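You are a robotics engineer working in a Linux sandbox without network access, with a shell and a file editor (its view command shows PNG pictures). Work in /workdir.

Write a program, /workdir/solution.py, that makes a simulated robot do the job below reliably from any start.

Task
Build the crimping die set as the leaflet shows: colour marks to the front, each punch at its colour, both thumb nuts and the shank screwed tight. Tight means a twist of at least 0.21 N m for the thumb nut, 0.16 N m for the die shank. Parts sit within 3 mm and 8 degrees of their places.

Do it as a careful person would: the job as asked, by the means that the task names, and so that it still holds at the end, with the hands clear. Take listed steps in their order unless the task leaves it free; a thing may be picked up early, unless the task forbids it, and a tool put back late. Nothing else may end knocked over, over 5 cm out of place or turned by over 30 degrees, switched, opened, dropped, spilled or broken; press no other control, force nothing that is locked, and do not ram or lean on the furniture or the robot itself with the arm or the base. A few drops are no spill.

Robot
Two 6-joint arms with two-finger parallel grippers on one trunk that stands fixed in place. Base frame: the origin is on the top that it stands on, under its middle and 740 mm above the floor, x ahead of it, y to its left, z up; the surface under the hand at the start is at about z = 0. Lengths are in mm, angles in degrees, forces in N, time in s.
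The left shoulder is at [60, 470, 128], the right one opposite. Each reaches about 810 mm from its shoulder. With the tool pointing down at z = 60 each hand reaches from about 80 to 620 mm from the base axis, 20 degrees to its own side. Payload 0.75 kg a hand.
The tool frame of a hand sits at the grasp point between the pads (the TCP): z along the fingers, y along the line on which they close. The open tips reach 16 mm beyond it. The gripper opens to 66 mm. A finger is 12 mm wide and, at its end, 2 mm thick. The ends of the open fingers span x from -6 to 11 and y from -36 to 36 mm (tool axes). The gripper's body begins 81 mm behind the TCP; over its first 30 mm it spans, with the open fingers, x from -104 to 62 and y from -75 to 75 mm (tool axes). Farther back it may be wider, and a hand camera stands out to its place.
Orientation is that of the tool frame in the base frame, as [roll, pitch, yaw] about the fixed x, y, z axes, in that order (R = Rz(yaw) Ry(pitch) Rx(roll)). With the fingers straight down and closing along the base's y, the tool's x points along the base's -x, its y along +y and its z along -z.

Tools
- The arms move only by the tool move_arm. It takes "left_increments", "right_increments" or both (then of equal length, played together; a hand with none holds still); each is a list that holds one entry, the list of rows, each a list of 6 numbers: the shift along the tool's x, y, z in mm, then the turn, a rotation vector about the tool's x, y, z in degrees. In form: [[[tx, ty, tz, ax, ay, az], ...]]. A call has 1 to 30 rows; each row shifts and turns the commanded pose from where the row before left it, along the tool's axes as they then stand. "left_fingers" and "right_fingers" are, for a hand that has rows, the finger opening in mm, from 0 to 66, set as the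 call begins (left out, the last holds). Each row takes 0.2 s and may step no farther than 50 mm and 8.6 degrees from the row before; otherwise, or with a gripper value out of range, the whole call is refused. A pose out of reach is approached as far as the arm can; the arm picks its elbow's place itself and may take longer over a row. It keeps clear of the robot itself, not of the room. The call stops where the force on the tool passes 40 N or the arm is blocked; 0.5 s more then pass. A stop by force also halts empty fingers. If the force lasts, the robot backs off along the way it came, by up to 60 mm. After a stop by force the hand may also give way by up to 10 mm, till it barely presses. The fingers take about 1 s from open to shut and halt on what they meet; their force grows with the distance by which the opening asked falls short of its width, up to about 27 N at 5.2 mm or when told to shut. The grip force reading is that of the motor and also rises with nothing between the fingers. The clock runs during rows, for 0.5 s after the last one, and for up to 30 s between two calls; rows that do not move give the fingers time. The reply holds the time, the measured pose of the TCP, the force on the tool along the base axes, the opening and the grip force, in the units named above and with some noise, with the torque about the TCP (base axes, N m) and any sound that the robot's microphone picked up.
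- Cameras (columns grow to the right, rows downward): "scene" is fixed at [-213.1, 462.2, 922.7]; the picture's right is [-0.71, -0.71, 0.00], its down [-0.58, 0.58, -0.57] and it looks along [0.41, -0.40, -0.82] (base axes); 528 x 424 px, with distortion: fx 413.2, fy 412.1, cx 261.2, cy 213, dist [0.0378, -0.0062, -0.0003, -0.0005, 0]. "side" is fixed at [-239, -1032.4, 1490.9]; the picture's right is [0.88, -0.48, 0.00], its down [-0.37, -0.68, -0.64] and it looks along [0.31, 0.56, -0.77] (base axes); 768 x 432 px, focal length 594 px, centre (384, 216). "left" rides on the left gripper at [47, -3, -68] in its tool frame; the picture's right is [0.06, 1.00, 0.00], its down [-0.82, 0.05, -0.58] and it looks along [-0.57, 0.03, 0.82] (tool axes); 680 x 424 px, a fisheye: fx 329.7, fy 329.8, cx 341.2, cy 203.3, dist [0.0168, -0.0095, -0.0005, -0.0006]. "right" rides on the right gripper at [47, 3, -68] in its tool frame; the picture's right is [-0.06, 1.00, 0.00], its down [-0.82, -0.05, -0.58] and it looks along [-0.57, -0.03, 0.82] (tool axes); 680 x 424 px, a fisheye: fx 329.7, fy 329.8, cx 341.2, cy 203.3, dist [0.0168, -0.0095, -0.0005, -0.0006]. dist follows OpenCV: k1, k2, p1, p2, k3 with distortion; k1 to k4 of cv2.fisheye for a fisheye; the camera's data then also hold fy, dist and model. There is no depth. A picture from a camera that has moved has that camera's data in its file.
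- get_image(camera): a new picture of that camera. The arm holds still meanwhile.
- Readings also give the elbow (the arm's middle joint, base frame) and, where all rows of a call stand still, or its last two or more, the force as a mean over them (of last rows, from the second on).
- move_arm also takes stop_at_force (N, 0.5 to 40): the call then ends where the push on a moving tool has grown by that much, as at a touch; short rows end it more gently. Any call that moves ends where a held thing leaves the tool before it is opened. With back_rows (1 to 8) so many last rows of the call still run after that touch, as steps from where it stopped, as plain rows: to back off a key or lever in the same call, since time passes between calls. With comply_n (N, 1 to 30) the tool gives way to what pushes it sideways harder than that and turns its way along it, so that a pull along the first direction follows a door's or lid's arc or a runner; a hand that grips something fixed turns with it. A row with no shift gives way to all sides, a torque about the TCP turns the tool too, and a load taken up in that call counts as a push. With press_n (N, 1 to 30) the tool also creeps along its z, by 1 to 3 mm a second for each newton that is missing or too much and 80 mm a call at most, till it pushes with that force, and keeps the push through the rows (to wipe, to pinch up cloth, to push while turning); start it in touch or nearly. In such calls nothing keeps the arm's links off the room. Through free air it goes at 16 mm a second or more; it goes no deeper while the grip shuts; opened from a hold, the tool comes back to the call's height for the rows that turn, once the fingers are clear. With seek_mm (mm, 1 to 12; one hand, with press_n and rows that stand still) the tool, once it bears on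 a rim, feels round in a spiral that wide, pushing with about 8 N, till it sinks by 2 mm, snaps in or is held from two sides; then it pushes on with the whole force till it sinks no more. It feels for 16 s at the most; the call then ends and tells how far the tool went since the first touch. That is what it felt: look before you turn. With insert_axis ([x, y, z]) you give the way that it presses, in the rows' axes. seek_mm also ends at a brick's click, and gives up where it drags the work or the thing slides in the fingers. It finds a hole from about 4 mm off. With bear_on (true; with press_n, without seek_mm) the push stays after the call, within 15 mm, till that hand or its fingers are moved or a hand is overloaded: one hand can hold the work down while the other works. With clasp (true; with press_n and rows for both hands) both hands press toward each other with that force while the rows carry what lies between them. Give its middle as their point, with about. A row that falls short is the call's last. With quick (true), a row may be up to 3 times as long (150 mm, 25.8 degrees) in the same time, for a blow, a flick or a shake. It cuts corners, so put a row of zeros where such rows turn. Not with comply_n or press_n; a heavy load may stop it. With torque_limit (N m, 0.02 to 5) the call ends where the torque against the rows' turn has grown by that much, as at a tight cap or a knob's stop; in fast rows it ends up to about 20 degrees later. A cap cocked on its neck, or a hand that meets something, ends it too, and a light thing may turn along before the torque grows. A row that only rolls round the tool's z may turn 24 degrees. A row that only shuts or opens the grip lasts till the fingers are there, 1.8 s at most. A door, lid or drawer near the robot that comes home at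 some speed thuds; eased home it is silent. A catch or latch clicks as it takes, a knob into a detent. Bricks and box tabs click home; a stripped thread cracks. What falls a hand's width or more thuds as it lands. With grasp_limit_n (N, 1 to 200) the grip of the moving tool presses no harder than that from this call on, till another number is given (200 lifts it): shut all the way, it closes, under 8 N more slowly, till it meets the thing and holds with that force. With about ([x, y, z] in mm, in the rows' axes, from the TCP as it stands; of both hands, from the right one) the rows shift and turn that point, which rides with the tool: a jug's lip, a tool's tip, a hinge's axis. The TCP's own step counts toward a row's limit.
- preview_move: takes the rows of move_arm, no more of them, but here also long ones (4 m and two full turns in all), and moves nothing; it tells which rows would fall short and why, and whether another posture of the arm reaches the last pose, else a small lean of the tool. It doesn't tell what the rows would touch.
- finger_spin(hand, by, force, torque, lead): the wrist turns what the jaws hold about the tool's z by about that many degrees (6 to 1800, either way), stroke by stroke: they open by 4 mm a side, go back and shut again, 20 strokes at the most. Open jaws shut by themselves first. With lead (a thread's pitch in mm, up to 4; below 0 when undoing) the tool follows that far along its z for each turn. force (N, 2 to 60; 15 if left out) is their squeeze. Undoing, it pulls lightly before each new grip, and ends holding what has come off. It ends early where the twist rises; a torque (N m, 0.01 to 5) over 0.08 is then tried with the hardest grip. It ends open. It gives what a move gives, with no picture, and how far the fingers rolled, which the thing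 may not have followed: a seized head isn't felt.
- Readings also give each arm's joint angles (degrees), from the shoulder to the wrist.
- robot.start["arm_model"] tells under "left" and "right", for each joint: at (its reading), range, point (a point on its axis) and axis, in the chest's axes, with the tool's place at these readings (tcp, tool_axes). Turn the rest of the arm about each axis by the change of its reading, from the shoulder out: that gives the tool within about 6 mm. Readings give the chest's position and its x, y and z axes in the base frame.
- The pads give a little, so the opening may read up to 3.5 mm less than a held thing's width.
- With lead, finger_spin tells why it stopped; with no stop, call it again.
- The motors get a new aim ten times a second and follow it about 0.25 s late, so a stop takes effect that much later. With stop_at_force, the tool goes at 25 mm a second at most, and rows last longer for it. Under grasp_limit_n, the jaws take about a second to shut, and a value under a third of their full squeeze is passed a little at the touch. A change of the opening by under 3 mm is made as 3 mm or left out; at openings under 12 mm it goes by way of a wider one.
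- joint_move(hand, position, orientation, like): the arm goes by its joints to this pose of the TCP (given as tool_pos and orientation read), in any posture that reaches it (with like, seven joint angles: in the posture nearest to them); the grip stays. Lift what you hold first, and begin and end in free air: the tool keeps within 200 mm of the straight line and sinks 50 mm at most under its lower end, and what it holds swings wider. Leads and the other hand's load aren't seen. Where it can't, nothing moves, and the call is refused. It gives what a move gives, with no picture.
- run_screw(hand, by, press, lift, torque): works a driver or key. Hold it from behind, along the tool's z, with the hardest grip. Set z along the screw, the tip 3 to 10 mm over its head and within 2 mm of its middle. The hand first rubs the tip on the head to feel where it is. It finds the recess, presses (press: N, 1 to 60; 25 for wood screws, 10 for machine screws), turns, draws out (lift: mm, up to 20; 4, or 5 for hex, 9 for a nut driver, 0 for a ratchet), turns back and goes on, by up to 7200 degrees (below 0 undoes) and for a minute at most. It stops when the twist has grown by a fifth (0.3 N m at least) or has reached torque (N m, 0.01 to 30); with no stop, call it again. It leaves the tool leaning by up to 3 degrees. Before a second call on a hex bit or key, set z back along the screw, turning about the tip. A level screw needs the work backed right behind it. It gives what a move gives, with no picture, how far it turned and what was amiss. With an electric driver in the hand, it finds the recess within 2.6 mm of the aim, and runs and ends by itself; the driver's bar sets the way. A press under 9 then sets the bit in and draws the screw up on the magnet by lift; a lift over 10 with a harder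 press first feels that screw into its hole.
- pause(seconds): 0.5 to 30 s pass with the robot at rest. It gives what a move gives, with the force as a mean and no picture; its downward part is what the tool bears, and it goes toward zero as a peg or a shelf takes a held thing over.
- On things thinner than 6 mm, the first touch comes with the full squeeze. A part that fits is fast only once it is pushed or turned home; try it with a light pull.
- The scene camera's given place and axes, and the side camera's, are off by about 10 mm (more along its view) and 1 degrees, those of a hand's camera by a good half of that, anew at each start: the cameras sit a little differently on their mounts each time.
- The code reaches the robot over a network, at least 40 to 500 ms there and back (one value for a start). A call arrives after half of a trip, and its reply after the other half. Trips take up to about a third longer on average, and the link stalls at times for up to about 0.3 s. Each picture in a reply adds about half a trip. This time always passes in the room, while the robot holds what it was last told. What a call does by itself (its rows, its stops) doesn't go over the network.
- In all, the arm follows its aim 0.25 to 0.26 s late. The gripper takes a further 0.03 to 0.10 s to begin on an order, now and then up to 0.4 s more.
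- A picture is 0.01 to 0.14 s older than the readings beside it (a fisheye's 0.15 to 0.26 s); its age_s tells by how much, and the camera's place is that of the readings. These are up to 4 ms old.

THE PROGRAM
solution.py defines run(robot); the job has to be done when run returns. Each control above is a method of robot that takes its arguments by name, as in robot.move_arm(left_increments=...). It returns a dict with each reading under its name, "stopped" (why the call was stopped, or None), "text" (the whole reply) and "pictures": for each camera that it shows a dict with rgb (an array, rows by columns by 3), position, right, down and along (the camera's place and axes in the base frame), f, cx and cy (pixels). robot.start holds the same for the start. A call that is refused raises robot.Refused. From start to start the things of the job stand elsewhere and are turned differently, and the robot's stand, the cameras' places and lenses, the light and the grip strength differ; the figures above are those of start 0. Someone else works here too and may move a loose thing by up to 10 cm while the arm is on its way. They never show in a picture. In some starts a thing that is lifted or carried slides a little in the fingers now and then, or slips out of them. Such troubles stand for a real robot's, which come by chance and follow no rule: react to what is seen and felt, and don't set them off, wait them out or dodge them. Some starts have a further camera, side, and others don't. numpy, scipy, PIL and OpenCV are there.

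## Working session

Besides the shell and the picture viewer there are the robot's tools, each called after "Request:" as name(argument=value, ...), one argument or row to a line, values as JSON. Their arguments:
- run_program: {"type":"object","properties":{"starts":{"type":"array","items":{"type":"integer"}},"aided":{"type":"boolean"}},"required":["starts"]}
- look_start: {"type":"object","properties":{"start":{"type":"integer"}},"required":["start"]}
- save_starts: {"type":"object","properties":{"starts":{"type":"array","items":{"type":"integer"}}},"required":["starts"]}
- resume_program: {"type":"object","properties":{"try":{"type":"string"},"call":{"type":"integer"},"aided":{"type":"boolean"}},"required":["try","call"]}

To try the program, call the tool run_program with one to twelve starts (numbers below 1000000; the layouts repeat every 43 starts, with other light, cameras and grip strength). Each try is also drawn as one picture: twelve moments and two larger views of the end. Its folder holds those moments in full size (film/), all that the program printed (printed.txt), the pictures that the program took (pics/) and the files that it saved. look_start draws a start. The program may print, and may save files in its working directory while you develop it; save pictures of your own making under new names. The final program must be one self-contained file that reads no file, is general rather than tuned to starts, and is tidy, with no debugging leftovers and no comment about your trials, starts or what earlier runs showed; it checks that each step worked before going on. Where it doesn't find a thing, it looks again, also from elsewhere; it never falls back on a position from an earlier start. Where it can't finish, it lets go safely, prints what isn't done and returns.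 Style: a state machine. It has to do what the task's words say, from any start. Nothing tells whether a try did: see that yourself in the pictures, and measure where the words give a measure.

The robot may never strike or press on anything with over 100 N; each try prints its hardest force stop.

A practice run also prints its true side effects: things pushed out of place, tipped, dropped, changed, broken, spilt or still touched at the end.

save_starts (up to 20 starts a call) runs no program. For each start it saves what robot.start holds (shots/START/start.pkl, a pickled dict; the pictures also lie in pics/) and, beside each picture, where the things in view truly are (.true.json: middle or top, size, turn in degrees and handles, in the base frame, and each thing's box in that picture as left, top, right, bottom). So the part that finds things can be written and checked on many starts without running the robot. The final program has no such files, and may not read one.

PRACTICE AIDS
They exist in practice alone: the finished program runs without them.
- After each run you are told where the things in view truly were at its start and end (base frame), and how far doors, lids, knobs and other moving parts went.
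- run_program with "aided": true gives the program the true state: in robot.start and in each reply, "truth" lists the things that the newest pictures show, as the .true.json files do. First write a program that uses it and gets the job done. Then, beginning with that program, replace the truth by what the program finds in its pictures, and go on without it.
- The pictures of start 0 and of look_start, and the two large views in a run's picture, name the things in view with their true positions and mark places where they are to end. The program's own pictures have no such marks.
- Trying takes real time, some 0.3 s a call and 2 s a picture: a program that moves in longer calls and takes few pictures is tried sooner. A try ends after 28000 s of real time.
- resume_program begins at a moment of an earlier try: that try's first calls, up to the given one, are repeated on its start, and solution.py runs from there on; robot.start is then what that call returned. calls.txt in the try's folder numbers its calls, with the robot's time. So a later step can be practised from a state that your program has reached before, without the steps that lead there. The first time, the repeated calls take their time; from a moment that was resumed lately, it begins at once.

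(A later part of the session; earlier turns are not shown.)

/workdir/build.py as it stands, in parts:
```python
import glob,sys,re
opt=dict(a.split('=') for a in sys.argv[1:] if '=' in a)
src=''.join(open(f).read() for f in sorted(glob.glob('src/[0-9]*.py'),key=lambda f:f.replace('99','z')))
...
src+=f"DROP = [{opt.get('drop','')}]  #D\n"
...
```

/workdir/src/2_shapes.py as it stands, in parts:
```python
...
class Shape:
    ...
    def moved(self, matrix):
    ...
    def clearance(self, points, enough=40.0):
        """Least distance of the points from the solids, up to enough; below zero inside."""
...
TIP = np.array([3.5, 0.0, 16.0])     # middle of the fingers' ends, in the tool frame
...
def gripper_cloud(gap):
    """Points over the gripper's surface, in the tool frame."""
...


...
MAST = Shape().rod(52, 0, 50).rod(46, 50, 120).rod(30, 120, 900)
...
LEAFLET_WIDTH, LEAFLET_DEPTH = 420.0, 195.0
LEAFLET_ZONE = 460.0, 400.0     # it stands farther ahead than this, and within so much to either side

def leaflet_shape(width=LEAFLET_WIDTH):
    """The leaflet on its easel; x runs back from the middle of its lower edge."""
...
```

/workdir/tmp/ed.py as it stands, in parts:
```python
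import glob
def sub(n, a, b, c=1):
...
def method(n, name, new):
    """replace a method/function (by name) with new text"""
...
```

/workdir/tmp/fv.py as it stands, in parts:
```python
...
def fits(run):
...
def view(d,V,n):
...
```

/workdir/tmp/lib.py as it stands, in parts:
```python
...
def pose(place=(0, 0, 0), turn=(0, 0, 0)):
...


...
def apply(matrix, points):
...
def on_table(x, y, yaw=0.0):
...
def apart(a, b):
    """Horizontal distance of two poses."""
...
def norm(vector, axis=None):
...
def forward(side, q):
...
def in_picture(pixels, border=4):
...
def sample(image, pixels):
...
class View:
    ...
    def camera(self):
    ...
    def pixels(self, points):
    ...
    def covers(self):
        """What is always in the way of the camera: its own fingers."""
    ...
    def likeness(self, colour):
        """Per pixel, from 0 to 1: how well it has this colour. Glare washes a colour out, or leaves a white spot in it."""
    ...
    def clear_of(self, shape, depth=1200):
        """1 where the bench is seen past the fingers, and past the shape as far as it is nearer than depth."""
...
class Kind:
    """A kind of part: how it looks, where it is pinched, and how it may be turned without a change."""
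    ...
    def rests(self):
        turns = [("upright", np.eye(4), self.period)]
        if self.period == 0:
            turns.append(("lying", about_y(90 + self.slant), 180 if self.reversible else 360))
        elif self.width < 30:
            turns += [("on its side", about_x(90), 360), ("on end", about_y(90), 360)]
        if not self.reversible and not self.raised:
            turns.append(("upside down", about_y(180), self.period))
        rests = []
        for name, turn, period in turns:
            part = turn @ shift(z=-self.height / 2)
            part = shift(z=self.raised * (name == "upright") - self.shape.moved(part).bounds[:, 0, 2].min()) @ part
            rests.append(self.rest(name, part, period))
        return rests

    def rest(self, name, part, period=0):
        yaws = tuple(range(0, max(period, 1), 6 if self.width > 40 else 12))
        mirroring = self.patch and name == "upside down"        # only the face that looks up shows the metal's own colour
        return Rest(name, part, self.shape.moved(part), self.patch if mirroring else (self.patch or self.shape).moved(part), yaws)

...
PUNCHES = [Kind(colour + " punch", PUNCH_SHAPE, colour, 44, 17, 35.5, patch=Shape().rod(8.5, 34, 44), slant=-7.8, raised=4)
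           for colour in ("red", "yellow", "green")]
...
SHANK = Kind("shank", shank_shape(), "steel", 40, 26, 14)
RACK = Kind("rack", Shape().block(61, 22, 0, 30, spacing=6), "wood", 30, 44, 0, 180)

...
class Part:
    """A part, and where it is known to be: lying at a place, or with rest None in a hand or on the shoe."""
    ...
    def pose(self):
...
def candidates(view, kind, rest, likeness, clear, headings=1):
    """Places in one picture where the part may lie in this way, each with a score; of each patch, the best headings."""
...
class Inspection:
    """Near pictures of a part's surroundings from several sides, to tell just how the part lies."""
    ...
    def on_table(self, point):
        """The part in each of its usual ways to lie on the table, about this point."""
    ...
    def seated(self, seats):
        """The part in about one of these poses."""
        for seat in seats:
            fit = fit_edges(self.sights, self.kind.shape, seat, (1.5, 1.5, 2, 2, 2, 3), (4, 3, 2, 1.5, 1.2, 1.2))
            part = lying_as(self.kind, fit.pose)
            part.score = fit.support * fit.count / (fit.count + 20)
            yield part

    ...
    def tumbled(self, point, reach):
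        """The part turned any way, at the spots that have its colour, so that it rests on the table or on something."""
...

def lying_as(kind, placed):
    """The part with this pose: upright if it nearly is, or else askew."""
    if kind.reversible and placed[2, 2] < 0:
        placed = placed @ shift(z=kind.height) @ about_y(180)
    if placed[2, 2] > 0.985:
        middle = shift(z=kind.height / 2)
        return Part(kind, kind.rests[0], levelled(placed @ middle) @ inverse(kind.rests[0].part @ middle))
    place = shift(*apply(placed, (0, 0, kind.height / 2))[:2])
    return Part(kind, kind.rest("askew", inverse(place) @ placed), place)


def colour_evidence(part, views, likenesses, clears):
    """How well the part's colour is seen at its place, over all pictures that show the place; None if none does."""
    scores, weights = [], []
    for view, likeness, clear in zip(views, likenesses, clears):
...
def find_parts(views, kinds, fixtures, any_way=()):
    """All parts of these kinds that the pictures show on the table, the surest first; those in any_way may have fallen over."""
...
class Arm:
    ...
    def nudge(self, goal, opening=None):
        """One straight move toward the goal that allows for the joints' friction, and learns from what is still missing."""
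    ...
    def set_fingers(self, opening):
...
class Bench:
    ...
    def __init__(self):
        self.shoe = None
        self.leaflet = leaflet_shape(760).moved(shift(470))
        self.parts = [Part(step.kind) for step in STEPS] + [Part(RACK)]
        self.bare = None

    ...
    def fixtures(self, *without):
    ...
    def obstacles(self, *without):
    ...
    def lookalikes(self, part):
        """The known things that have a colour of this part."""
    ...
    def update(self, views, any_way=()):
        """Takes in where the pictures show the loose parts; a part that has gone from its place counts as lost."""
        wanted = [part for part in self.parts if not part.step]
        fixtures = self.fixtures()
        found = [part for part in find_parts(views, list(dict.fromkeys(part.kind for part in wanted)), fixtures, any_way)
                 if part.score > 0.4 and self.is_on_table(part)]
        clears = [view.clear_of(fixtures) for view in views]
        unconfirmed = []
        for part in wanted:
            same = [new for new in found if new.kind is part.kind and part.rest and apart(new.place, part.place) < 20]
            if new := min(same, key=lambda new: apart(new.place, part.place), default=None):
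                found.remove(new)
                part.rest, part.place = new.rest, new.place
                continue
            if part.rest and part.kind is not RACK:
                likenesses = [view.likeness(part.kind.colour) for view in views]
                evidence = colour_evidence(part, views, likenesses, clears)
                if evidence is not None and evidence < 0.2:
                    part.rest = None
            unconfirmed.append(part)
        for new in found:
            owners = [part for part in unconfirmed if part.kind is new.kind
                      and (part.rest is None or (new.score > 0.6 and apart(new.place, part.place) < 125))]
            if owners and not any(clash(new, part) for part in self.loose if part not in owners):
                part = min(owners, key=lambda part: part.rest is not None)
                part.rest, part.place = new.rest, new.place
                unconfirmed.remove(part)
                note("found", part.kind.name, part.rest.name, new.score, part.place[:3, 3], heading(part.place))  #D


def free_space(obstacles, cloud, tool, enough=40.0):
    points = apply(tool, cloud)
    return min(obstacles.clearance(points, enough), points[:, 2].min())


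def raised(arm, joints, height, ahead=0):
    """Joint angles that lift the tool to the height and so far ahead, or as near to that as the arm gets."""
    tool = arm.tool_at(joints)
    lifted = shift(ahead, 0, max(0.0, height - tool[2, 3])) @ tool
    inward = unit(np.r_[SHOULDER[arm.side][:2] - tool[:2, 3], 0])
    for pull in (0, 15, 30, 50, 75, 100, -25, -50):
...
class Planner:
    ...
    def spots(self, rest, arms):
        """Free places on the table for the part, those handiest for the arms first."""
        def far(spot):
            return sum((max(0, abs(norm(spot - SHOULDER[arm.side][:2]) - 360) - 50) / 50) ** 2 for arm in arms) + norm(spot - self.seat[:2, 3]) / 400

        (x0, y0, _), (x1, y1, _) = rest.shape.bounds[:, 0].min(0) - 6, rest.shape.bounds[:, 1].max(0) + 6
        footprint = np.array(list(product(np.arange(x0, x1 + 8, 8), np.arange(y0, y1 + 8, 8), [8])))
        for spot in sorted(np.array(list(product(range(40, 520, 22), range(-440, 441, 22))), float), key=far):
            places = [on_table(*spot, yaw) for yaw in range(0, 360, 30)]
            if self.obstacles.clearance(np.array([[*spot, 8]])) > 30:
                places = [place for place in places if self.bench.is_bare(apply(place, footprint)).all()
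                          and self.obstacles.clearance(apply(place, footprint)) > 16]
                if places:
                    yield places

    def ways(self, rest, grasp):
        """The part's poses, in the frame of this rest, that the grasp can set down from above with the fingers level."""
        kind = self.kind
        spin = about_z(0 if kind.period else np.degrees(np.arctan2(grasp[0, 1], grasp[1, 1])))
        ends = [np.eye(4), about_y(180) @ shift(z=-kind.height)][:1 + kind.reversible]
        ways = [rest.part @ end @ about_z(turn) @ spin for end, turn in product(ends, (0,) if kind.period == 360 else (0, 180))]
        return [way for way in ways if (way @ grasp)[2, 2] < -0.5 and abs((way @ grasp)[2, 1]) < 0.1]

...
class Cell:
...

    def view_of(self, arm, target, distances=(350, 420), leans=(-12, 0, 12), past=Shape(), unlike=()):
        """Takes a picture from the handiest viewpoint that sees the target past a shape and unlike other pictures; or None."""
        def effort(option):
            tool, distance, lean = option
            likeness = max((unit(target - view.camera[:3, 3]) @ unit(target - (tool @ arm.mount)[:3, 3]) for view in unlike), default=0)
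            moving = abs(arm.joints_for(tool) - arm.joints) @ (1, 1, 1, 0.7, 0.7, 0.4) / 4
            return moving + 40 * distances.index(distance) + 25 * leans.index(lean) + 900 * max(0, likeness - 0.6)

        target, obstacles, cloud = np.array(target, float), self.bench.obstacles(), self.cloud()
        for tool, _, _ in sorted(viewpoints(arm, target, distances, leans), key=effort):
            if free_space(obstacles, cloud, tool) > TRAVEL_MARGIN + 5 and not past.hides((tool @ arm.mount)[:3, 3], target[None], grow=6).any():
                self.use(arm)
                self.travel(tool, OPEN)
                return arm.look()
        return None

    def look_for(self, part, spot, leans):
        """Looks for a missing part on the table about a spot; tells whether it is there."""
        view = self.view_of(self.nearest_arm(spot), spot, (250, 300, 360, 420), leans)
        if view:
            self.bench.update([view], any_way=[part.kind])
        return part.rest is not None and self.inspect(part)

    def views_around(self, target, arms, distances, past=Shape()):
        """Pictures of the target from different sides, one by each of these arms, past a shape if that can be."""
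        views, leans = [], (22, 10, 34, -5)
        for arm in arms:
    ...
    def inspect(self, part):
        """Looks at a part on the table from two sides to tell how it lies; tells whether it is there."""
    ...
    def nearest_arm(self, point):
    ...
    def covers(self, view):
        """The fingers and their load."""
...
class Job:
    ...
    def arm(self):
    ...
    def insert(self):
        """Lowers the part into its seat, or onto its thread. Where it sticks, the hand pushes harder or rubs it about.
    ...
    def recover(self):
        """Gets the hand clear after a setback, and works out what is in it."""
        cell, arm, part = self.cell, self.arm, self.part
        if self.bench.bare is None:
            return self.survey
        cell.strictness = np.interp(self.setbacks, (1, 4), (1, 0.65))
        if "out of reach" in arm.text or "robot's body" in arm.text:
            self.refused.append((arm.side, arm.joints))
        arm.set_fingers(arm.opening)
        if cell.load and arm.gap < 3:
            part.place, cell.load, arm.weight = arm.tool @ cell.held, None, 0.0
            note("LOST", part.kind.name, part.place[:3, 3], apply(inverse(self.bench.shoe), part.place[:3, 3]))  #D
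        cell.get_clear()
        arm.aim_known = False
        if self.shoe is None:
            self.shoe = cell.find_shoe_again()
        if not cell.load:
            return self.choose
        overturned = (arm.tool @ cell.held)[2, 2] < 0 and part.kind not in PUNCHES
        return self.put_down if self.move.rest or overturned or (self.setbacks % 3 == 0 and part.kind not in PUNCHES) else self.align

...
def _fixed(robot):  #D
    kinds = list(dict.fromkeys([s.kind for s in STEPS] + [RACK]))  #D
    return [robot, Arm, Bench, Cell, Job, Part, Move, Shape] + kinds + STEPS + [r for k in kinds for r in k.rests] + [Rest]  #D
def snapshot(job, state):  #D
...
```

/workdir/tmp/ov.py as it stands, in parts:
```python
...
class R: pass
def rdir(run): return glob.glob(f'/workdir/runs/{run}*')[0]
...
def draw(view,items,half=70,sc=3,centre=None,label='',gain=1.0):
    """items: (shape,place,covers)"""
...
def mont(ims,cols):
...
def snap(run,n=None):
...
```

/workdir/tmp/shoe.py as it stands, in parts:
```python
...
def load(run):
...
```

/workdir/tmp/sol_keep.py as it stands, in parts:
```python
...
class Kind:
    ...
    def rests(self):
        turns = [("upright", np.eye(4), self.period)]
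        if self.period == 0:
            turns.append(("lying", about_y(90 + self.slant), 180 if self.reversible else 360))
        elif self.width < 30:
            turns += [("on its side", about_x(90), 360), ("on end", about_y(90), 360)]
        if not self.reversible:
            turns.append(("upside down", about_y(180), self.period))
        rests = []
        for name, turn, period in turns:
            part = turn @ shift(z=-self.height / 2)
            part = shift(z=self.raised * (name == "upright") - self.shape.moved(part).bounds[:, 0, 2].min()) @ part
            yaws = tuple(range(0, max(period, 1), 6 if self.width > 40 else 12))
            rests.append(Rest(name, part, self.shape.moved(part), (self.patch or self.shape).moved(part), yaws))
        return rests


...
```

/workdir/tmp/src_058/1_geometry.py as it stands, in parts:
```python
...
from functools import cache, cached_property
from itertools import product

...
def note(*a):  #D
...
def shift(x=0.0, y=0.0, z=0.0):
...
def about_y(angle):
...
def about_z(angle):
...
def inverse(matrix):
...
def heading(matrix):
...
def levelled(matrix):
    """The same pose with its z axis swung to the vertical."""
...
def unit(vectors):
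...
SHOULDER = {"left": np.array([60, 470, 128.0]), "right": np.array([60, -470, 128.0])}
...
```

View /workdir/tmp/a.png

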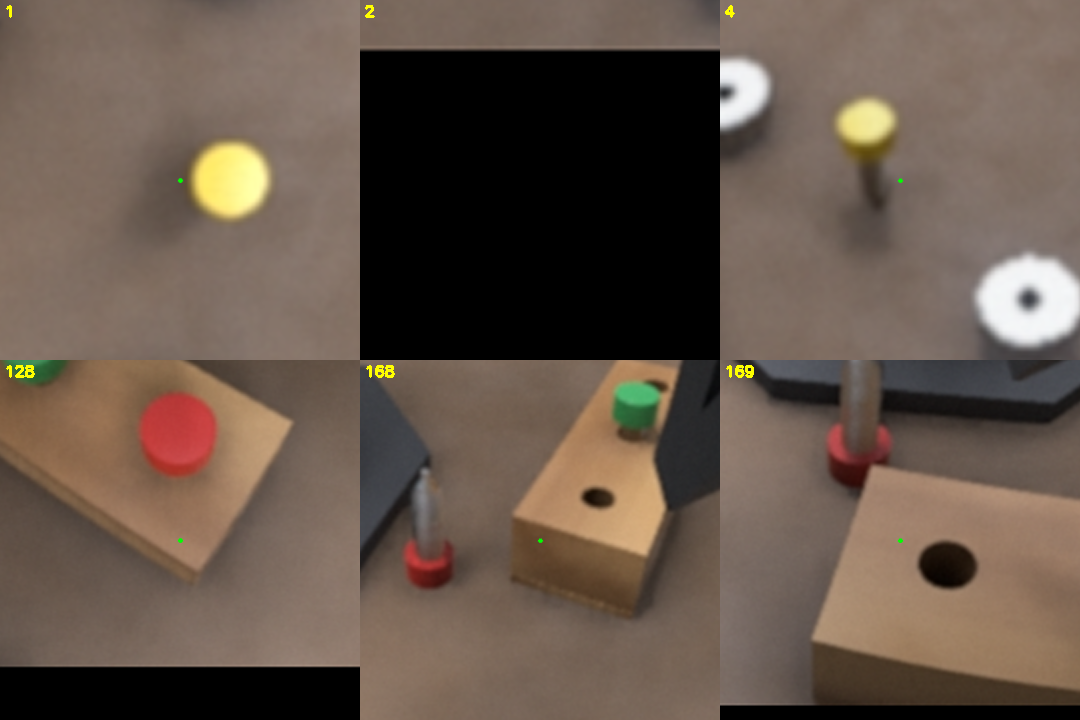

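```bash
cd /workdir && for f in runs/04[4-9]*/notes.txt runs/05*/notes.txt; do if grep -q "^== survey" $f; then echo -n "$(basename $(dirname $f)):$(grep -m1 'found rack' $f | cut -d' ' -f4) "; fi; done; echo; python - <<'E'
import sys; sys.path.insert(0,'tmp')
from fv import *
import json
for dd in sorted(glob.glob('shots/*'),key=lambda s:int(s.split('/')[1]) if s.split('/')[1].isdigit() else 0):
    T={}
    for f in glob.glob(dd+'/pics/*.true.json'):
        t=json.load(open(f));t=t if isinstance(t,list) else t.get('things',t)
        for x in t:
            if isinstance(x,dict) and 'punch' in x.get('name','') and 'plate' not in x['name']: T[x['name']]=round((x.get('centre') or x.get('middle'))[2])
    print(dd[6:],list(T.values()),end='; ')
d,V,F=fits('058_start57');job=snap('058_start57',-2)
views=[view(d,V,n) for n in range(16)]
for v in views: v.arm.errors=next(a.errors for a in job.cell.arms if a.side==v.arm.side)
print()
fx=job.bench.fixtures()
for v in views:
    c=v.clear_of(fx);l=v.likeness('wood')*c
    px=v.pixels(np.array([[150,-330,30.],[150,-280,30],[178,-360,30]]))
    if in_picture(px).all():
        print(v.n,[np.round([sample(t,px[i:i+1])[0] for t in v.tint],2) for i in range(3)],[(round(float(p.score),2),p.place[:2,3].round()) for p in candidates(v,RACK,RACK.rests[0],l,c)])
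E
```

```text
049_start26:0.56 049_start29: 049_start30: 054_start15:0.57 054_start29: 054_start30: 054_start43:0.60 054_start6:0.60 054_start8:0.55 055_start44:0.48 055_start45:0.53 055_start46:0.56 055_start47:0.57 055_start48:0.54 055_start6:0.60 057_start49:0.60 057_start50:0.43 057_start51:0.53 057_start52:0.49 057_start53:0.58 058_start54:0.58 058_start55:0.65 058_start56:0.54 058_start57:0.64 058_start58:0.50 
0 [26, 26, 26]; 1 [26, 26, 26]; 2 [26, 26, 26]; 3 [26, 26, 26]; 4 [26, 26, 26]; 5 [26, 26, 26]; 6 [26, 26, 26]; 7 [26, 26, 26]; 8 [26, 26, 26]; 9 [26, 26, 26]; 10 [26, 26, 26]; 11 [26, 26, 26]; 12 [26, 26, 26]; 13 [26, 26, 26]; 14 [26, 22, 26]; 15 [26, 26, 26]; 16 [26, 26, 26]; 17 [26, 26, 26]; 18 [26, 26, 26]; 19 [26, 26, 26]; 20 [26, 26, 26]; 21 [26, 26, 26]; 22 [26, 26, 26]; 23 [26, 26, 26]; 24 [26, 26, 26]; 25 [26, 26, 26]; 30 [26, 26, 26]; 44 [26, 26, 26]; 46 [26, 26, 26]; 48 [26, 26, 26]; 50 [26, 26, 26]; 52 [26, 26, 26]; 54 [26, 26, 26]; 56 [26, 26, 26]; 58 [26, 26, 26]; 60 [26, 26, 26]; 62 [26, 26, 26]; 64 [26, 26, 26]; 66 [26, 26, 26]; 68 [26, 26, 26]; 70 [26, 26, 26]; 72 [26, 26, 26]; 73 [26, 26, 26]; 74 [26, 26, 26]; 87 [26, 26, 26]; 89 [26, 26, 26]; 91 [26, 26, 26]; 93 [26, 26, 26]; 95 [26, 26, 26]; 97 [26, 26, 26]; 99 [26, 26, 26]; 101 [26, 26, 26]; 103 [26, 26, 26]; 105 [26, 26, 26]; 107 [26, 26, 26]; 109 [26, 26, 26]; 111 [26, 26, 26]; 113 [26, 26, 26]; 115 [26, 26, 26]; 116 [26, 26, 26]; 117 [26, 26, 26]; 130 [26, 26, 26]; 132 [26, 26, 26]; 134 [26, 26, 26]; 136 [26, 26, 26]; 159 [26, 26, 26]; 
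0 [array([ 0.3,  0.3, 47. ], dtype=float32), array([ 0.4,  0.3, 40.9], dtype=float32), array([ 0.3,  0.3, 49.7], dtype=float32)] []
4 [array([0.2, 0.3, 1.1], dtype=float32), array([ 0.2,  0.4, 39.8], dtype=float32), array([-0.1,  0.7, 80.2], dtype=float32)] [(0.15, array([ 135., -327.]))]
5 [array([  0.4,   0.5, -47.3], dtype=float32), array([ 0.3,  0.3, 41. ], dtype=float32), array([ 0.3,  0.5, 87.3], dtype=float32)] []
6 [array([ 0.3,  0.3, 43. ], dtype=float32), array([ 0.4,  0.3, 41. ], dtype=float32), array([ 0.3,  0.4, 51.3], dtype=float32)] [(0.26, array([ 157., -308.]))]
7 [array([ 0.2,  0.3, 45.8], dtype=float32), array([ 0.2,  0.4, 38.2], dtype=float32), array([ 0.2,  0.3, 44.8], dtype=float32)] [(0.42, array([ 158., -309.]))]
8 [array([ -0.2,   0.4, -17.8], dtype=float32), array([ 0.5,  0.3, 42.2], dtype=float32), array([-0.7,  0.2, 69.7], dtype=float32)] []
12 [array([-0.3,  0.2, -4.1], dtype=float32), array([-0.4,  0.1, 43.8], dtype=float32), array([-0.6,  1. , 83.3], dtype=float32)] [(0.06, array([ 161., -374.]))]
```

```bash
cd /workdir && grep -n "found rack" runs/058_start57/notes.txt runs/054_start30/notes.txt runs/054_start29/notes.txt; cat > tmp/t85.py <<'E'
import sys; sys.path.insert(0,'tmp')
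from fv import *
np.set_printoptions(precision=2,suppress=True)
ims=[]
for f in sorted(glob.glob('tmp/bare_*.npz')):
    run=f[9:-4];d,V,F=fits(run);job=snap(run,-2)
    P=np.array([x['centre'] for x in V[0]['truth'] or [] if 'punch' in x['name'] and 'plate' not in x['name']])
    if len(P)<3 or P[:,2].min()<24: print(run,'skip'); continue
    i,j=max(product(range(3),repeat=2),key=lambda p:norm(P[p[0]]-P[p[1]]));u=P[i]-P[j];R=on_table(*P.mean(0)[:2],np.degrees(np.arctan2(u[1],u[0])))
    views=[view(d,V,n) for n in range(16)]
    for v in views: v.arm.errors=next(a.errors for a in job.cell.arms if a.side==v.arm.side)
    T=[]
    for v in views:
        px=v.pixels(apply(R,[(x,y,30) for x in (-55,-21,21,55) for y in (-15,15)]))
        if (in_picture(px)*sample(v.open_pixels,px)).all() and norm(v.camera[:3,3]-R[:3,3])<520: T.append([np.median(sample(t,px)) for t in v.tint])
    r=[p for p in find_parts(views,[RACK],job.bench.fixtures())]
    print(run,round(norm(u)),np.min(T,0),np.median(T,0),np.max(T,0),[(round(float(p.score),2),round(apart(p.place,R))) for p in r],flush=True)
E
python tmp/t85.py
```

```text
runs/058_start57/notes.txt:471:found rack upright 0.64 [ 158.7 -309.2    1.5] 127.53
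054_start15 84 [ 0.11  0.32 38.23] [ 0.23  0.39 39.52] [ 0.31  0.41 45.03] [(0.57, 5)]
054_start29 84 [ 0.21  0.33 38.52] [ 0.23  0.35 39.82] [ 0.24  0.37 41.12] [(0.34, 10)]
054_start30 84 [0.28 0.26 5.55] [0.32 0.29 8.1 ] [ 0.37  0.3  21.5 ] []
054_start43 83 [ 0.25  0.39 39.33] [ 0.28  0.41 39.62] [ 0.32  0.43 39.9 ] [(0.61, 0)]
054_start6 85 [ 0.18  0.28 41.22] [ 0.29  0.38 41.59] [ 0.52  0.4  42.33] [(0.6, 4)]
054_start8 84 [ 0.01  0.32 39.17] [ 0.25  0.38 42.37] [ 0.35  0.43 45.96] [(0.55, 5)]
055_start44 83 [ 0.19  0.3  38.74] [ 0.25  0.36 39.89] [ 0.31  0.42 43.91] [(0.48, 3)]
055_start45 83 [-0.02  0.31 40.26] [ 0.08  0.37 41.36] [ 0.32  0.39 41.96] [(0.53, 3)]
055_start46 85 [ 0.11  0.32 37.73] [ 0.15  0.39 42.15] [ 0.38  0.4  43.01] [(0.57, 2)]
055_start47 84 [-0.16  0.36 39.46] [-0.11  0.42 42.66] [ 0.1   0.43 43.12] [(0.57, 3)]
055_start48 84 [-0.1   0.35 41.84] [-0.09  0.37 42.13] [-0.08  0.38 42.43] [(0.54, 8)]
055_start6 85 [ 0.18  0.28 41.06] [ 0.29  0.38 41.97] [ 0.5  0.4 44. ] [(0.6, 4)]
057_start49 85 [ 0.17  0.34 40.4 ] [ 0.34  0.37 40.8 ] [ 0.48  0.41 41.58] [(0.59, 3)]
057_start50 84 [ 0.18  0.3  37.9 ] [ 0.24  0.36 42.28] [ 0.31  0.4  45.45] [(0.44, 2)]
057_start51 84 [ 0.02  0.3  39.79] [ 0.23  0.34 42.75] [ 0.28  0.4  45.81] [(0.53, 5)]
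057_start52 84 [ 0.1   0.32 39.41] [ 0.29  0.34 41.  ] [ 0.36  0.37 43.15] [(0.49, 3)]
057_start53 84 [ 0.18  0.33 39.12] [ 0.21  0.35 41.79] [ 0.22  0.41 43.41] [(0.59, 8)]
058_start54 84 [ 0.11  0.33 39.84] [ 0.26  0.4  40.97] [ 0.28  0.46 42.61] [(0.57, 5)]
058_start55 85 [ 0.3   0.31 43.57] [ 0.3   0.31 43.57] [ 0.3   0.31 43.57] []
058_start56 84 [-0.09  0.3  36.95] [ 0.15  0.38 40.06] [ 0.46  0.44 45.13] [(0.54, 4)]
058_start57 skip
058_start58 84 [ 0.12  0.31 36.66] [ 0.18  0.4  38.66] [ 0.33  0.42 44.39] [(0.5, 4)]
```

```bash
cd /workdir && grep -h "robot's body" runs/040_start7/notes.txt runs/049_start29/notes.txt | cut -c1-200; cat > tmp/t86.py <<'E'
import sys; sys.path.insert(0,'tmp')
from fv import *
np.set_printoptions(precision=0,suppress=True)
d=rdir('058_start56');V,M,F=pickle.load(open(d+'/log.pkl','rb'))
def info(side,q,gap):
    T=forward(side,q);P=apply(T,gripper_cloud(gap));r=norm(P[:,:2],1);i=r.argmin()
    return T,MAST.clearance(P,80),P[i],gripper_cloud(gap)[i]
for m in M:
    if 2150<m[1]<2190:
        T,c,p,g=info(m[0],m[4],m[6]);print(round(m[1]),m[0],m[4],T[:3,3],(T[:3,2]*100),round(c),p,g,m[6])
# least mast clearance in all logged moves
for dd in sorted(glob.glob('/workdir/runs/05[4-8]*/log.pkl')):
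    V,M,F=pickle.load(open(dd,'rb'))
    M=[m for m in M if norm(forward(m[0],m[4])[:2,3])<190]
    if M:
        m=min(M,key=lambda m:info(m[0],m[4],m[6])[1]);T,c,p,g=info(m[0],m[4],m[6]);print(dd[14:26],m[0],m[4],T[:3,3],T[:3,2]*100,round(c),p,g)
E
python tmp/t86.py
```

```text
STOPPED right move_arm None ["right hand out of reach, approached as far as the arm can: row 3 (row 3: the arm would meet the robot's body; short by 4.0 mm and 0.0 degrees)"]
STOPPED right move_arm None ["right hand out of reach, approached as far as the arm can: row 1 (row 1: the arm would meet the robot's body; short by 9.0 mm and 0.0 degrees)"]
STOPPED left move_arm stopped in row 18 (left hand): the arm was blocked (arm near the robot's body); the commanded pose is now the measured one []
STOPPED left move_arm None ["left hand out of reach, approached as far as the arm can: row 3 (row 3: the arm would meet the robot's body; short by 9.0 mm and 0.0 degrees)"]
STOPPED left move_arm None ["left hand out of reach, approached as far as the arm can: row 28 (row 28: the arm would meet the robot's body; short by 11.0 mm and 0.0 degrees)"]
STOPPED left move_arm None ["left hand out of reach, approached as far as the arm can: row 1 (row 1: the arm would meet the robot's body; short by 9.0 mm and 1.0 degrees)"]
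2151 right [ 104.   11.  140. -115.   36.  144.] [ 70. -68.  38.] [ 37.  73. -57.] 19 [ 30. -64.  67.] [-18.  37. -29.] 30.0
2152 right [ 104.   11.  140. -116.   37.  146.] [ 71. -69.  34.] [ 37.  73. -57.] 20 [ 31. -65.  64.] [-18.  37. -29.] 30.0
2153 right [ 104.   12.  140. -116.   37.  146.] [ 72. -69.  32.] [ 38.  73. -57.] 20 [ 32. -65.  62.] [-18.  37. -29.] 30.0
2154 right [ 104.   12.  140. -116.   37.  147.] [ 71. -71.  29.] [ 38.  72. -58.] 21 [ 31. -66.  58.] [-18.  37. -29.] 30.0
2155 right [ 104.   13.  140. -117.   38.  147.] [ 71. -71.  27.] [ 38.  73. -57.] 21 [ 31. -66.  57.] [-18.  37. -29.] 30.0
2156 right [ 104.   13.  140. -117.   38.  148.] [ 70. -69.  26.] [ 38.  73. -57.] 20 [ 30. -65.  55.] [-18.  37. -29.] 30.0
2157 right [ 105.   14.  140. -118.   39.  148.] [ 70. -69.  25.] [ 38.  73. -57.] 20 [ 30. -65.  54.] [-18.  37. -29.] 29.6
2158 right [ 105.   13.  140. -117.   38.  148.] [ 69. -69.  25.] [ 38.  73. -57.] 19 [ 29. -65.  55.] [-18.  37. -29.] 29.6
2160 right [ 105.   13.  140. -117.   38.  148.] [ 68. -69.  25.] [ 38.  73. -57.] 9 [ 27. -54.  43.] [-13.  43. -15.] 55.5
2163 right [ 105.   13.  140. -117.   38.  148.] [ 68. -68.  26.] [ 38.  73. -57.] 8 [ 26. -54.  43.] [-13.  43. -15.] 55.5
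2165 right [ 105.   13.  139. -117.   38.  148.] [ 68. -68.  26.] [ 38.  73. -57.] 8 [ 26. -53.  44.] [-13.  43. -15.] 55.5
2168 right [ 105.   13.  139. -117.   38.  148.] [ 68. -68.  26.] [ 38.  73. -57.] 7 [ 26. -53.  44.] [-13.  43. -15.] 55.5
2171 right [ 105.   13.  139. -117.   38.  148.] [ 68. -67.  27.] [ 38.  73. -57.] 7 [ 26. -53.  44.] [-13.  43. -15.] 55.5
2173 right [ 105.   13.  139. -117.   38.  148.] [ 67. -67.  27.] [ 38.  73. -57.] 7 [ 26. -53.  45.] [-13.  43. -15.] 55.5
2174 right [ 105.   11.  139. -116.   38.  147.] [ 68. -66.  38.] [ 38.  74. -55.] 7 [ 27. -52.  56.] [-13.  43. -15.] 55.5
2176 right [ 105.   10.  139. -113.   37.  143.] [ 68. -67.  42.] [ 38.  73. -56.] 8 [ 27. -52.  59.] [-13.  43. -15.] 55.5
2177 right [ 105.    9.  139. -112.   37.  141.] [ 68. -67.  50.] [ 38.  74. -56.] 9 [ 26. -53.  67.] [-13.  43. -15.] 55.5
2178 right [ 105.    7.  139. -110.   36.  139.] [ 68. -68.  55.] [ 38.  73. -56.] 10 [ 26. -53.  73.] [-13.  43. -15.] 55.5
2179 right [ 105.    6.  139. -107.   35.  135.] [ 68. -68.  63.] [ 38.  73. -57.] 12 [ 27. -53.  81.] [-13.  43. -15.] 55.5
2181 right [ 105.    5.  138. -105.   35.  133.] [ 66. -66.  71.] [ 38.  74. -56.] 10 [ 24. -52.  88.] [-13.  43. -15.] 55.5
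2182 right [ 105.    3.  138. -103.   35.  130.] [ 68. -67.  78.] [ 38.  73. -56.] 13 [ 27. -53.  95.] [-13.  43. -15.] 55.5
2184 right [ 105.    3.  138. -102.   35.  130.] [ 68. -67.  78.] [ 38.  73. -56.] 13 [ 27. -53.  96.] [-13.  43. -15.] 55.5
2189 right [  1. -17. 108.  -3.  90.  -1.] [ 328. -474.  232.] [   0.   -5. -100.] 80 [ 303. -395.  339.] [  22.   75. -111.] 65.5
054_start15/ left [-81.  23.  88.   2.  72. -49.] [133.  33.  75.] [   3.    5. -100.] 25 [ 70.  -5. 135.] [ 33. -63. -64.]
054_start29/ right [81. 34. 75.  7. 76. 48.] [109.  13.  46.] [-14.  -6. -99.] 13 [ 58.  -5. 112.] [ 62.  12. -58.]
054_start30/ right [83. 31. 72. -2. 75. 51.] [130.  27.  82.] [   4.    1. -100.] 23 [ 68.   3. 161.] [ 62.  12. -82.]
054_start43/ right [81. 41. 68. 10. 75. 76.] [112.  43.  22.] [-17.  -3. -98.] 23 [62. 31. 90.] [ 62. -12. -58.]
054_start6/l right [ 81.  27.  80.  16.  69. -79.] [88. 23. 90.] [-25.  12. -96.] 5 [ 16.  31. 230.] [-104.   23. -116.]
054_start8/l left [-80.  22.  70.  -1.  85. -11.] [144.   1. 176.] [  -0.   -5. -100.] 36 [ 67.  -2. 258.] [ 22. -75. -81.]
055_start44/ right [82. 34. 75.  4. 77. 46.] [112.   7.  47.] [ -7. -10. -99.] 16 [ 59. -13. 111.] [ 62.  12. -58.]
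055_start45/ right [82. 42. 59.  6. 85. 53.] [112.  45.  50.] [-11. -10. -99.] 21 [ 59.  33. 116.] [ 62.  12. -58.]
055_start46/ right [ 84.  -2.  85.   7.  87. 144.] [ 74. -88. 267.] [-11.  18. -98.] 35 [ 39. -51. 337.] [ 62. -12. -58.]
055_start47/ left [-81.  19.  93.   1.  68. -52.] [131.  40.  83.] [   1.   -1. -100.] 26 [ 71.   2. 146.] [ 33. -63. -64.]
055_start48/ right [  80.   32.   60.    1.   83. -114.] [152.  49. 142.] [   0.    9. -100.] 22 [ 51.  10. 263.] [-104.    5. -125.]
055_start6/l right [ 80.  30.  85.  17.  61. -82.] [89. 22. 39.] [-25.  12. -96.] 5 [ 15.  31. 171.] [-104.   23. -107.]
057_start49/ right [ 81.  30.  85.  17.  61. -82.] [88. 21. 37.] [-25.  12. -96.] 4 [ 15.  31. 168.] [-104.   23. -107.]
057_start50/ right [ 85.  12. 110.  -1.  59.  14.] [ 93. -98.  52.] [   1.   -1. -100.] 14 [ 27. -52. 161.] [ -22.   75. -111.]
057_start51/ left [-80.  29.  82. -10.  70. -79.] [105.  -3.  58.] [-17.  -1. -99.] 8 [ 54.  -1. 126.] [ 62.   4. -58.]
057_start52/ right [ 82.  22.  96.   7.  49. -40.] [106.   4.  45.] [ -7.  23. -97.] 5 [ 35. -29. 125.] [-22.  75. -81.]
057_start53/ right [  71.   26.   99.   54.   56. -111.] [88. 13. 51.] [-58.  38. -72.] 16 [ 58.  -1. 181.] [-104.   23.  -81.]
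058_start54/ right [ 83.  30.  74.  -3.  76. 113.] [134.  18.  83.] [   5.   -1. -100.] 29 [ 74.   3. 295.] [  35.  -40. -215.]
058_start55/ right [108.   2. 120. -27.  55. -93.] [  20. -118.   81.] [ 32.  21. -92.] 20 [-14. -62. 151.] [ 33. -63. -64.]
058_start56/ left [-76.  27. 107. -87.  33. 115.] [ 84. -62.  37.] [-38. -70. -61.] 0 [ 43.  17. 105.] [-22. -75. -81.]
058_start57/ right [81. 33. 75.  7. 80. 45.] [108.  -2.  60.] [-15. -12. -98.] 17 [ 59. -19. 129.] [ 62.  12. -58.]
058_start58/ left [-85.  28.  93.  26.  32. 143.] [155. -72.  41.] [ 27. -46. -84.] 15 [ 57.  20. 214.] [ -12.   40. -215.]
```

```bash
cd /workdir/tmp && head -20 ../src/1_geometry.py && cat > e.py <<'E'
from ed import *
sub(2,'LEAFLET_ZONE = 460.0, 400.0','LEAFLET_ZONE = 430.0, 400.0')
sub(6,'leaflet_shape(760).moved(shift(470))','leaflet_shape(2 * LEAFLET_ZONE[1]).moved(shift(LEAFLET_ZONE[0]))')
sub(2,'# it stands farther ahead than this, and within so much to either side','# it stands about this far ahead or farther, and within so much to either side')
# punch on its head
sub(4,'if not self.reversible and not self.raised:','if not self.reversible:')
sub(4,'mirroring = self.patch and name == "upside down"        # only the face that looks up shows the metal\'s own colour',
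      'mirroring = self.patch and self.colour == "steel" and name == "upside down"     # only the face that looks up shows its own colour')
sub(7,'''        ways = [rest.part @ end @ about_z(turn) @ spin for end, turn in product(ends, (0,) if kind.period == 360 else (0, 180))]
''','''        lies = [rest.part]
        if kind in PUNCHES and rest.name == "lying" and apply(grasp, TIP)[2] < kind.pinch - 5:
            lies = [shift(z=kind.width / 2) @ about_y(90) @ shift(z=-kind.height / 2)]      # level, so that the fingers stay off the table
        ways = [lie @ end @ about_z(turn) @ spin for lie, end, turn in product(lies, ends, (0,) if kind.period == 360 else (0, 180))]
''')
method('4b','lying_as','''
def lying_as(kind, placed):
    """The part with this pose: in one of its usual ways to lie if it nearly is, or else askew."""
    if kind.reversible and placed[2, 2] < 0:
        placed = placed @ shift(z=kind.height) @ about_y(180)
    middle = shift(z=kind.height / 2)
    if placed[2, 2] > 0.985:
        return Part(kind, kind.rests[0], levelled(placed @ middle) @ inverse(kind.rests[0].part @ middle))
    x, y, z = (placed @ middle)[:3, 3]
    for rest in kind.rests[1:] * (not kind.period):
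        if abs(np.arccos(placed[2, 2].clip(-1, 1)) - np.arccos(rest.part[2, 2].clip(-1, 1))) < 0.15 and abs(z - (rest.part @ middle)[2, 3]) < 3.5:
            return Part(kind, rest, on_table(x, y, np.degrees(np.arctan2(placed[1, 2], placed[0, 2]))))
    return Part(kind, kind.rest("askew", shift(-x, -y) @ placed), shift(x, y))
''')
method(8,'look_for','''
    def look_for(self, part, spot, leans):
        """Looks for a missing part on the table about a spot; tells whether it is there."""
        last, view = part.place, self.view_of(self.nearest_arm(spot), spot, (250, 300, 360, 420), leans)
        if view:
            self.bench.update([view], any_way=[part.kind])
        if part.rest is None or not self.inspect(part):
            part.place = last
        return part.rest is not None
''')
sub(7,'if self.obstacles.clearance(np.array([[*spot, 8]])) > 30:','if norm(spot) > 145 and self.obstacles.clearance(np.array([[*spot, 8]])) > 30:')
sub(8,'''    def view_of(self''','''    def shy_away(self):
        """Moves the hand a little up and away from the nearest part of the robot itself."""
        tool = self.arm.tool
        away = min((tool[:2, 3] - body[:2] for body in (np.zeros(3), *SHOULDER.values())), key=norm)
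        self.arm.nudge(shift(*12 * unit(away), 8) @ tool)

    def view_of(self''')
sub(9,'''        if "out of reach" in arm.text or "robot's body" in arm.text:
            self.refused.append((arm.side, arm.joints))
        arm.set_fingers(arm.opening)
''','''        hemmed_in = "robot's body" in arm.text
        if hemmed_in or "out of reach" in arm.text:
            self.refused.append((arm.side, arm.joints))
        arm.set_fingers(arm.opening)
        if hemmed_in:
            cell.shy_away()
''')
sub(6,'''                note("found", part.kind.name, part.rest.name, new.score, part.place[:3, 3], heading(part.place))  #D
''','''                note("found", part.kind.name, part.rest.name, new.score, part.place[:3, 3], heading(part.place))  #D
        self.infer_rack()

    def infer_rack(self):
        """The rack's colour is much like the table's, but the punches at its two ends tell where it is."""
        rack = self.parts[-1]
        standing = [part.place[:2, 3] for part in self.loose if part.kind in PUNCHES and part.rest.name == "upright"]
        for a, b in combinations(standing, 2):
            place = on_table(*(a + b) / 2, np.degrees(np.arctan2(*(a - b)[::-1])))
            if abs(norm(a - b) - 2 * RACK_PITCH) < 10 and (rack.rest is None or apart(rack.place, place) > 15):
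                rack.rest, rack.place = RACK.rests[0], place
                note("rack inferred", place[:2, 3], heading(place))  #D
''')
sub(4,'RACK = Kind(','RACK_PITCH = 42.0\nRACK = Kind(')
sub(1,'from itertools import product','from itertools import combinations, product')
E
python e.py && cd .. && python build.py lib && grep -n "def shift" -A3 src/1_geometry.py && cat > tmp/t87.py <<'E'
import sys,time; sys.path.insert(0,'tmp')
from fv import *
np.set_printoptions(precision=1,suppress=True)
# rests list changed: snapshots refer to rests by index, so rebuild what is needed by hand
print([ (r.name,r.part[:3,3].round(1)) for r in PUNCHES[0].rests])
E
python tmp/t87.py
```

```text
"""Builds the crimping die set with two arms, guided by the hand cameras.

Lengths are in mm and angles in degrees unless a name says otherwise. Poses are 4 x 4 matrices.
The world frame is the base frame with z = 0 on the table. The shoe's frame has x along the
shoe and its front toward -y; a part's frame has z along its holes and z = 0 at its foot.
"""
from copy import copy
from dataclasses import dataclass, field
from functools import cache, cached_property
from itertools import product

import cv2
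import numpy as np
from scipy.ndimage import gaussian_filter
from scipy.optimize import least_squares
from scipy.spatial import ConvexHull
from scipy.spatial.transform import Rotation
import os, pickle, time  #D
np.set_printoptions(precision=1, suppress=True, linewidth=200)  #D
NOTES = []  #D
45:def shift(x=0.0, y=0.0, z=0.0):
46-    matrix = np.eye(4)
47-    matrix[:3, 3] = x, y, z
48-    return matrix
[('upright', array([0., 0., 4.])), ('lying', array([-21.8,   0. ,   4. ])), ('upside down', array([-0.,  0., 44.]))]
```

```bash
cd /workdir/tmp && cat > e.py <<'E'
from ed import *
sub(99,'[r for k in kinds for r in k.rests] + [Rest]','[r for k in kinds for r in k.rests[:2 if k in PUNCHES else 9]] + [Rest] + [k.rests[2] for k in PUNCHES]')
E
python e.py; cd ..; python build.py lib; for r in 54 55 57 58; do echo "--- $r"; grep -n "DROP\|^== search\|^== choose\|^identify\|TROUBLE" runs/058_start$r/notes.txt | awk -F: '$1>380' | cut -c1-190 | grep -v "^[0-9]*:== choose" | head -24; done
```

```text
--- 54
415:TROUBLE DROP red punch
419:== search t=919 calls=704
421:identify red punch [120, 121] [('askew', 0.54), ('askew', 0.53), ('askew', 0.53), ('askew', 0.52), ('lying', 0.46), ('lying', 0.23), ('lying', 0.18)]
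481:TROUBLE DROP yellow punch
485:== search t=1122 calls=859
487:TROUBLE the yellow punch was not found
490:== search t=1265 calls=917
492:TROUBLE the yellow punch was not found
495:== search t=1419 calls=977
497:TROUBLE the yellow punch was not found
500:== search t=1584 calls=1039
502:TROUBLE the yellow punch was not found
505:== search t=1734 calls=1099
507:TROUBLE the yellow punch was not found
510:== search t=1887 calls=1159
512:TROUBLE the yellow punch was not found
515:== search t=2054 calls=1221
517:TROUBLE the yellow punch was not found
--- 55
442:TROUBLE DROP red punch
446:== search t=1061 calls=763
449:identify red punch [131, 132] [('askew', 0.59), ('askew', 0.59), ('askew', 0.58), ('askew', 0.58), ('lying', 0.28), ('lying', 0.27), ('lying', 0.22)]
507:TROUBLE DROP yellow punch
511:== search t=1260 calls=905
513:identify yellow punch [150, 151] []
517:TROUBLE the right arm was stopped on its way
523:TROUBLE the yellow punch is not where it was
526:== search t=1404 calls=948
528:TROUBLE the right arm was stopped on its way
531:== search t=1420 calls=955
533:TROUBLE the right arm was stopped on its way
536:== search t=1433 calls=962
538:TROUBLE the right arm was stopped on its way
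541:== search t=1451 calls=971
544:TROUBLE the yellow punch was not found
547:== search t=1614 calls=1030
549:TROUBLE the yellow punch was not found
--- 57
466:TROUBLE DROP red punch
470:== search t=1060 calls=803
473:TROUBLE the red punch was not found
476:== search t=1203 calls=861
479:identify red punch [168, 169] [('askew', 0.48), ('askew', 0.48), ('askew', 0.47), ('askew', 0.46), ('lying', 0.24), ('lying', 0.19), ('lying', 0.17)]
482:TROUBLE no way to move the red punch
485:TROUBLE no way to move the red punch
488:TROUBLE no way to move the red punch
491:TROUBLE no way to move the red punch
494:TROUBLE no way to move the red punch
497:TROUBLE no way to move the red punch
--- 58
384:TROUBLE DROP red punch
388:== search t=989 calls=622
390:identify red punch [112, 113] [('askew', 0.57), ('askew', 0.56), ('askew', 0.55), ('askew', 0.54), ('lying', 0.27), ('lying', 0.24), ('lying', 0.2)]
448:TROUBLE DROP yellow punch
452:== search t=1209 calls=750
454:identify yellow punch [129, 130] [('askew', 0.56), ('askew', 0.55), ('askew', 0.55), ('askew', 0.55), ('lying', 0.3), ('lying', 0.25), ('lying', 0.16)]
469:TROUBLE the left arm was stopped on its way
473:== search t=1293 calls=782
477:TROUBLE no way to move the yellow punch
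480:TROUBLE no way to move the yellow punch
483:TROUBLE no way to move the yellow punch
486:TROUBLE no way to move the yellow punch
489:TROUBLE no way to move the yellow punch
492:TROUBLE no way to move the yellow punch
```

```bash
cd /workdir && cat > tmp/t88.py <<'E'
import sys,time; sys.path.insert(0,'tmp')
from fv import *
np.set_printoptions(precision=1,suppress=True)
NAME={'red':'wire','yellow':'sleeve','green':'trim'}
ims=[]
for run,call,ns,col in (('058_start54',704,(120,121),0),('058_start55',763,(131,132),0),('058_start57',861,(168,169),0),('058_start58',622,(112,113),0),('058_start58',750,(129,130),1)):
    d,V,F=fits(run);job=snap(run,call);k=PUNCHES[col];part=next(p for p in job.bench.parts if p.kind is k)
    T=next(x for x in V[ns[0]]['truth'] if x['name'].startswith(NAME[k.colour]))
    views=[view(d,V,n) for n in ns];t=time.time()
    ins=Inspection(k,views,job.bench.obstacles(part),job.bench.lookalikes(part));tg=np.r_[T['centre'][:2],12]
    a=sorted(ins.on_table(tg),key=lambda o:-o.score)[:2];b=sorted(ins.tumbled(tg,50),key=lambda o:-o.score)[:2]
    print(run,T['centre'],T['tilt'],T['yaw'],round(time.time()-t))
    for o in a+b: print('   ',o.rest.name,round(float(o.score),2),apply(o.pose,(0,0,22)),round(np.degrees(np.arccos(o.pose[2,2].clip(-1,1)))),round(np.degrees(np.arctan2(o.pose[1,2],o.pose[0,2]))))
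    for v in views: ims.append(draw(v,[(k.shape,a[0].pose,v.covers()),(k.shape,b[0].pose,v.covers())],45,3.2))
mont(ims,5)
E
python tmp/t88.py
```

```text
058_start54 [280.0, -443.0, 7.0] 82 111.0 19
    lying 0.46 [ 277.6 -441.3    8. ] 82 -167
    lying 0.23 [ 274.4 -458.1    5.1] 82 106
    lying 0.53 [ 285.4 -439.8    7. ] 82 -167
    lying 0.53 [ 285.4 -439.8    7. ] 82 -167
058_start55 [263.0, -422.0, 7.0] 82 9.0 13
    lying 0.28 [ 264.2 -425.9    5.6] 82 113
    lying 0.28 [ 266.2 -395.4    6.2] 82 -120
    lying 0.59 [ 267.8 -422.8    7. ] 82 128
    lying 0.59 [ 267.8 -422.9    7. ] 82 128
058_start57 [157.0, -391.0, 22.0] 180 5.0 19
    upside down 0.4 [ 160.5 -393.3   21.1] 180 -122
    upside down 0.39 [ 161.5 -395.3   21.3] 180 -160
    upside down 0.38 [ 163.5 -393.4   22. ] 180 -143
    upside down 0.38 [ 163.5 -393.4   22. ] 180 -144
058_start58 [147.0, -211.0, 7.0] 82 24.0 14
    lying 0.27 [ 140.4 -183.3    5.4] 82 -71
    lying 0.25 [ 145.4 -214.     7. ] 82 92
    lying 0.56 [ 150.  -212.3    7. ] 82 109
    lying 0.56 [ 150.  -212.3    7. ] 82 109
058_start58 [158.0, -103.0, 7.0] 82 33.0 8
    lying 0.31 [ 159.6 -105.7    7.8] 82 -54
    lying 0.27 [ 174.8 -135.4    8.4] 82 108
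    lying 0.57 [ 162.5 -104.2    7. ] 82 -66
    lying 0.57 [ 162.5 -104.2    7. ] 82 -66
```

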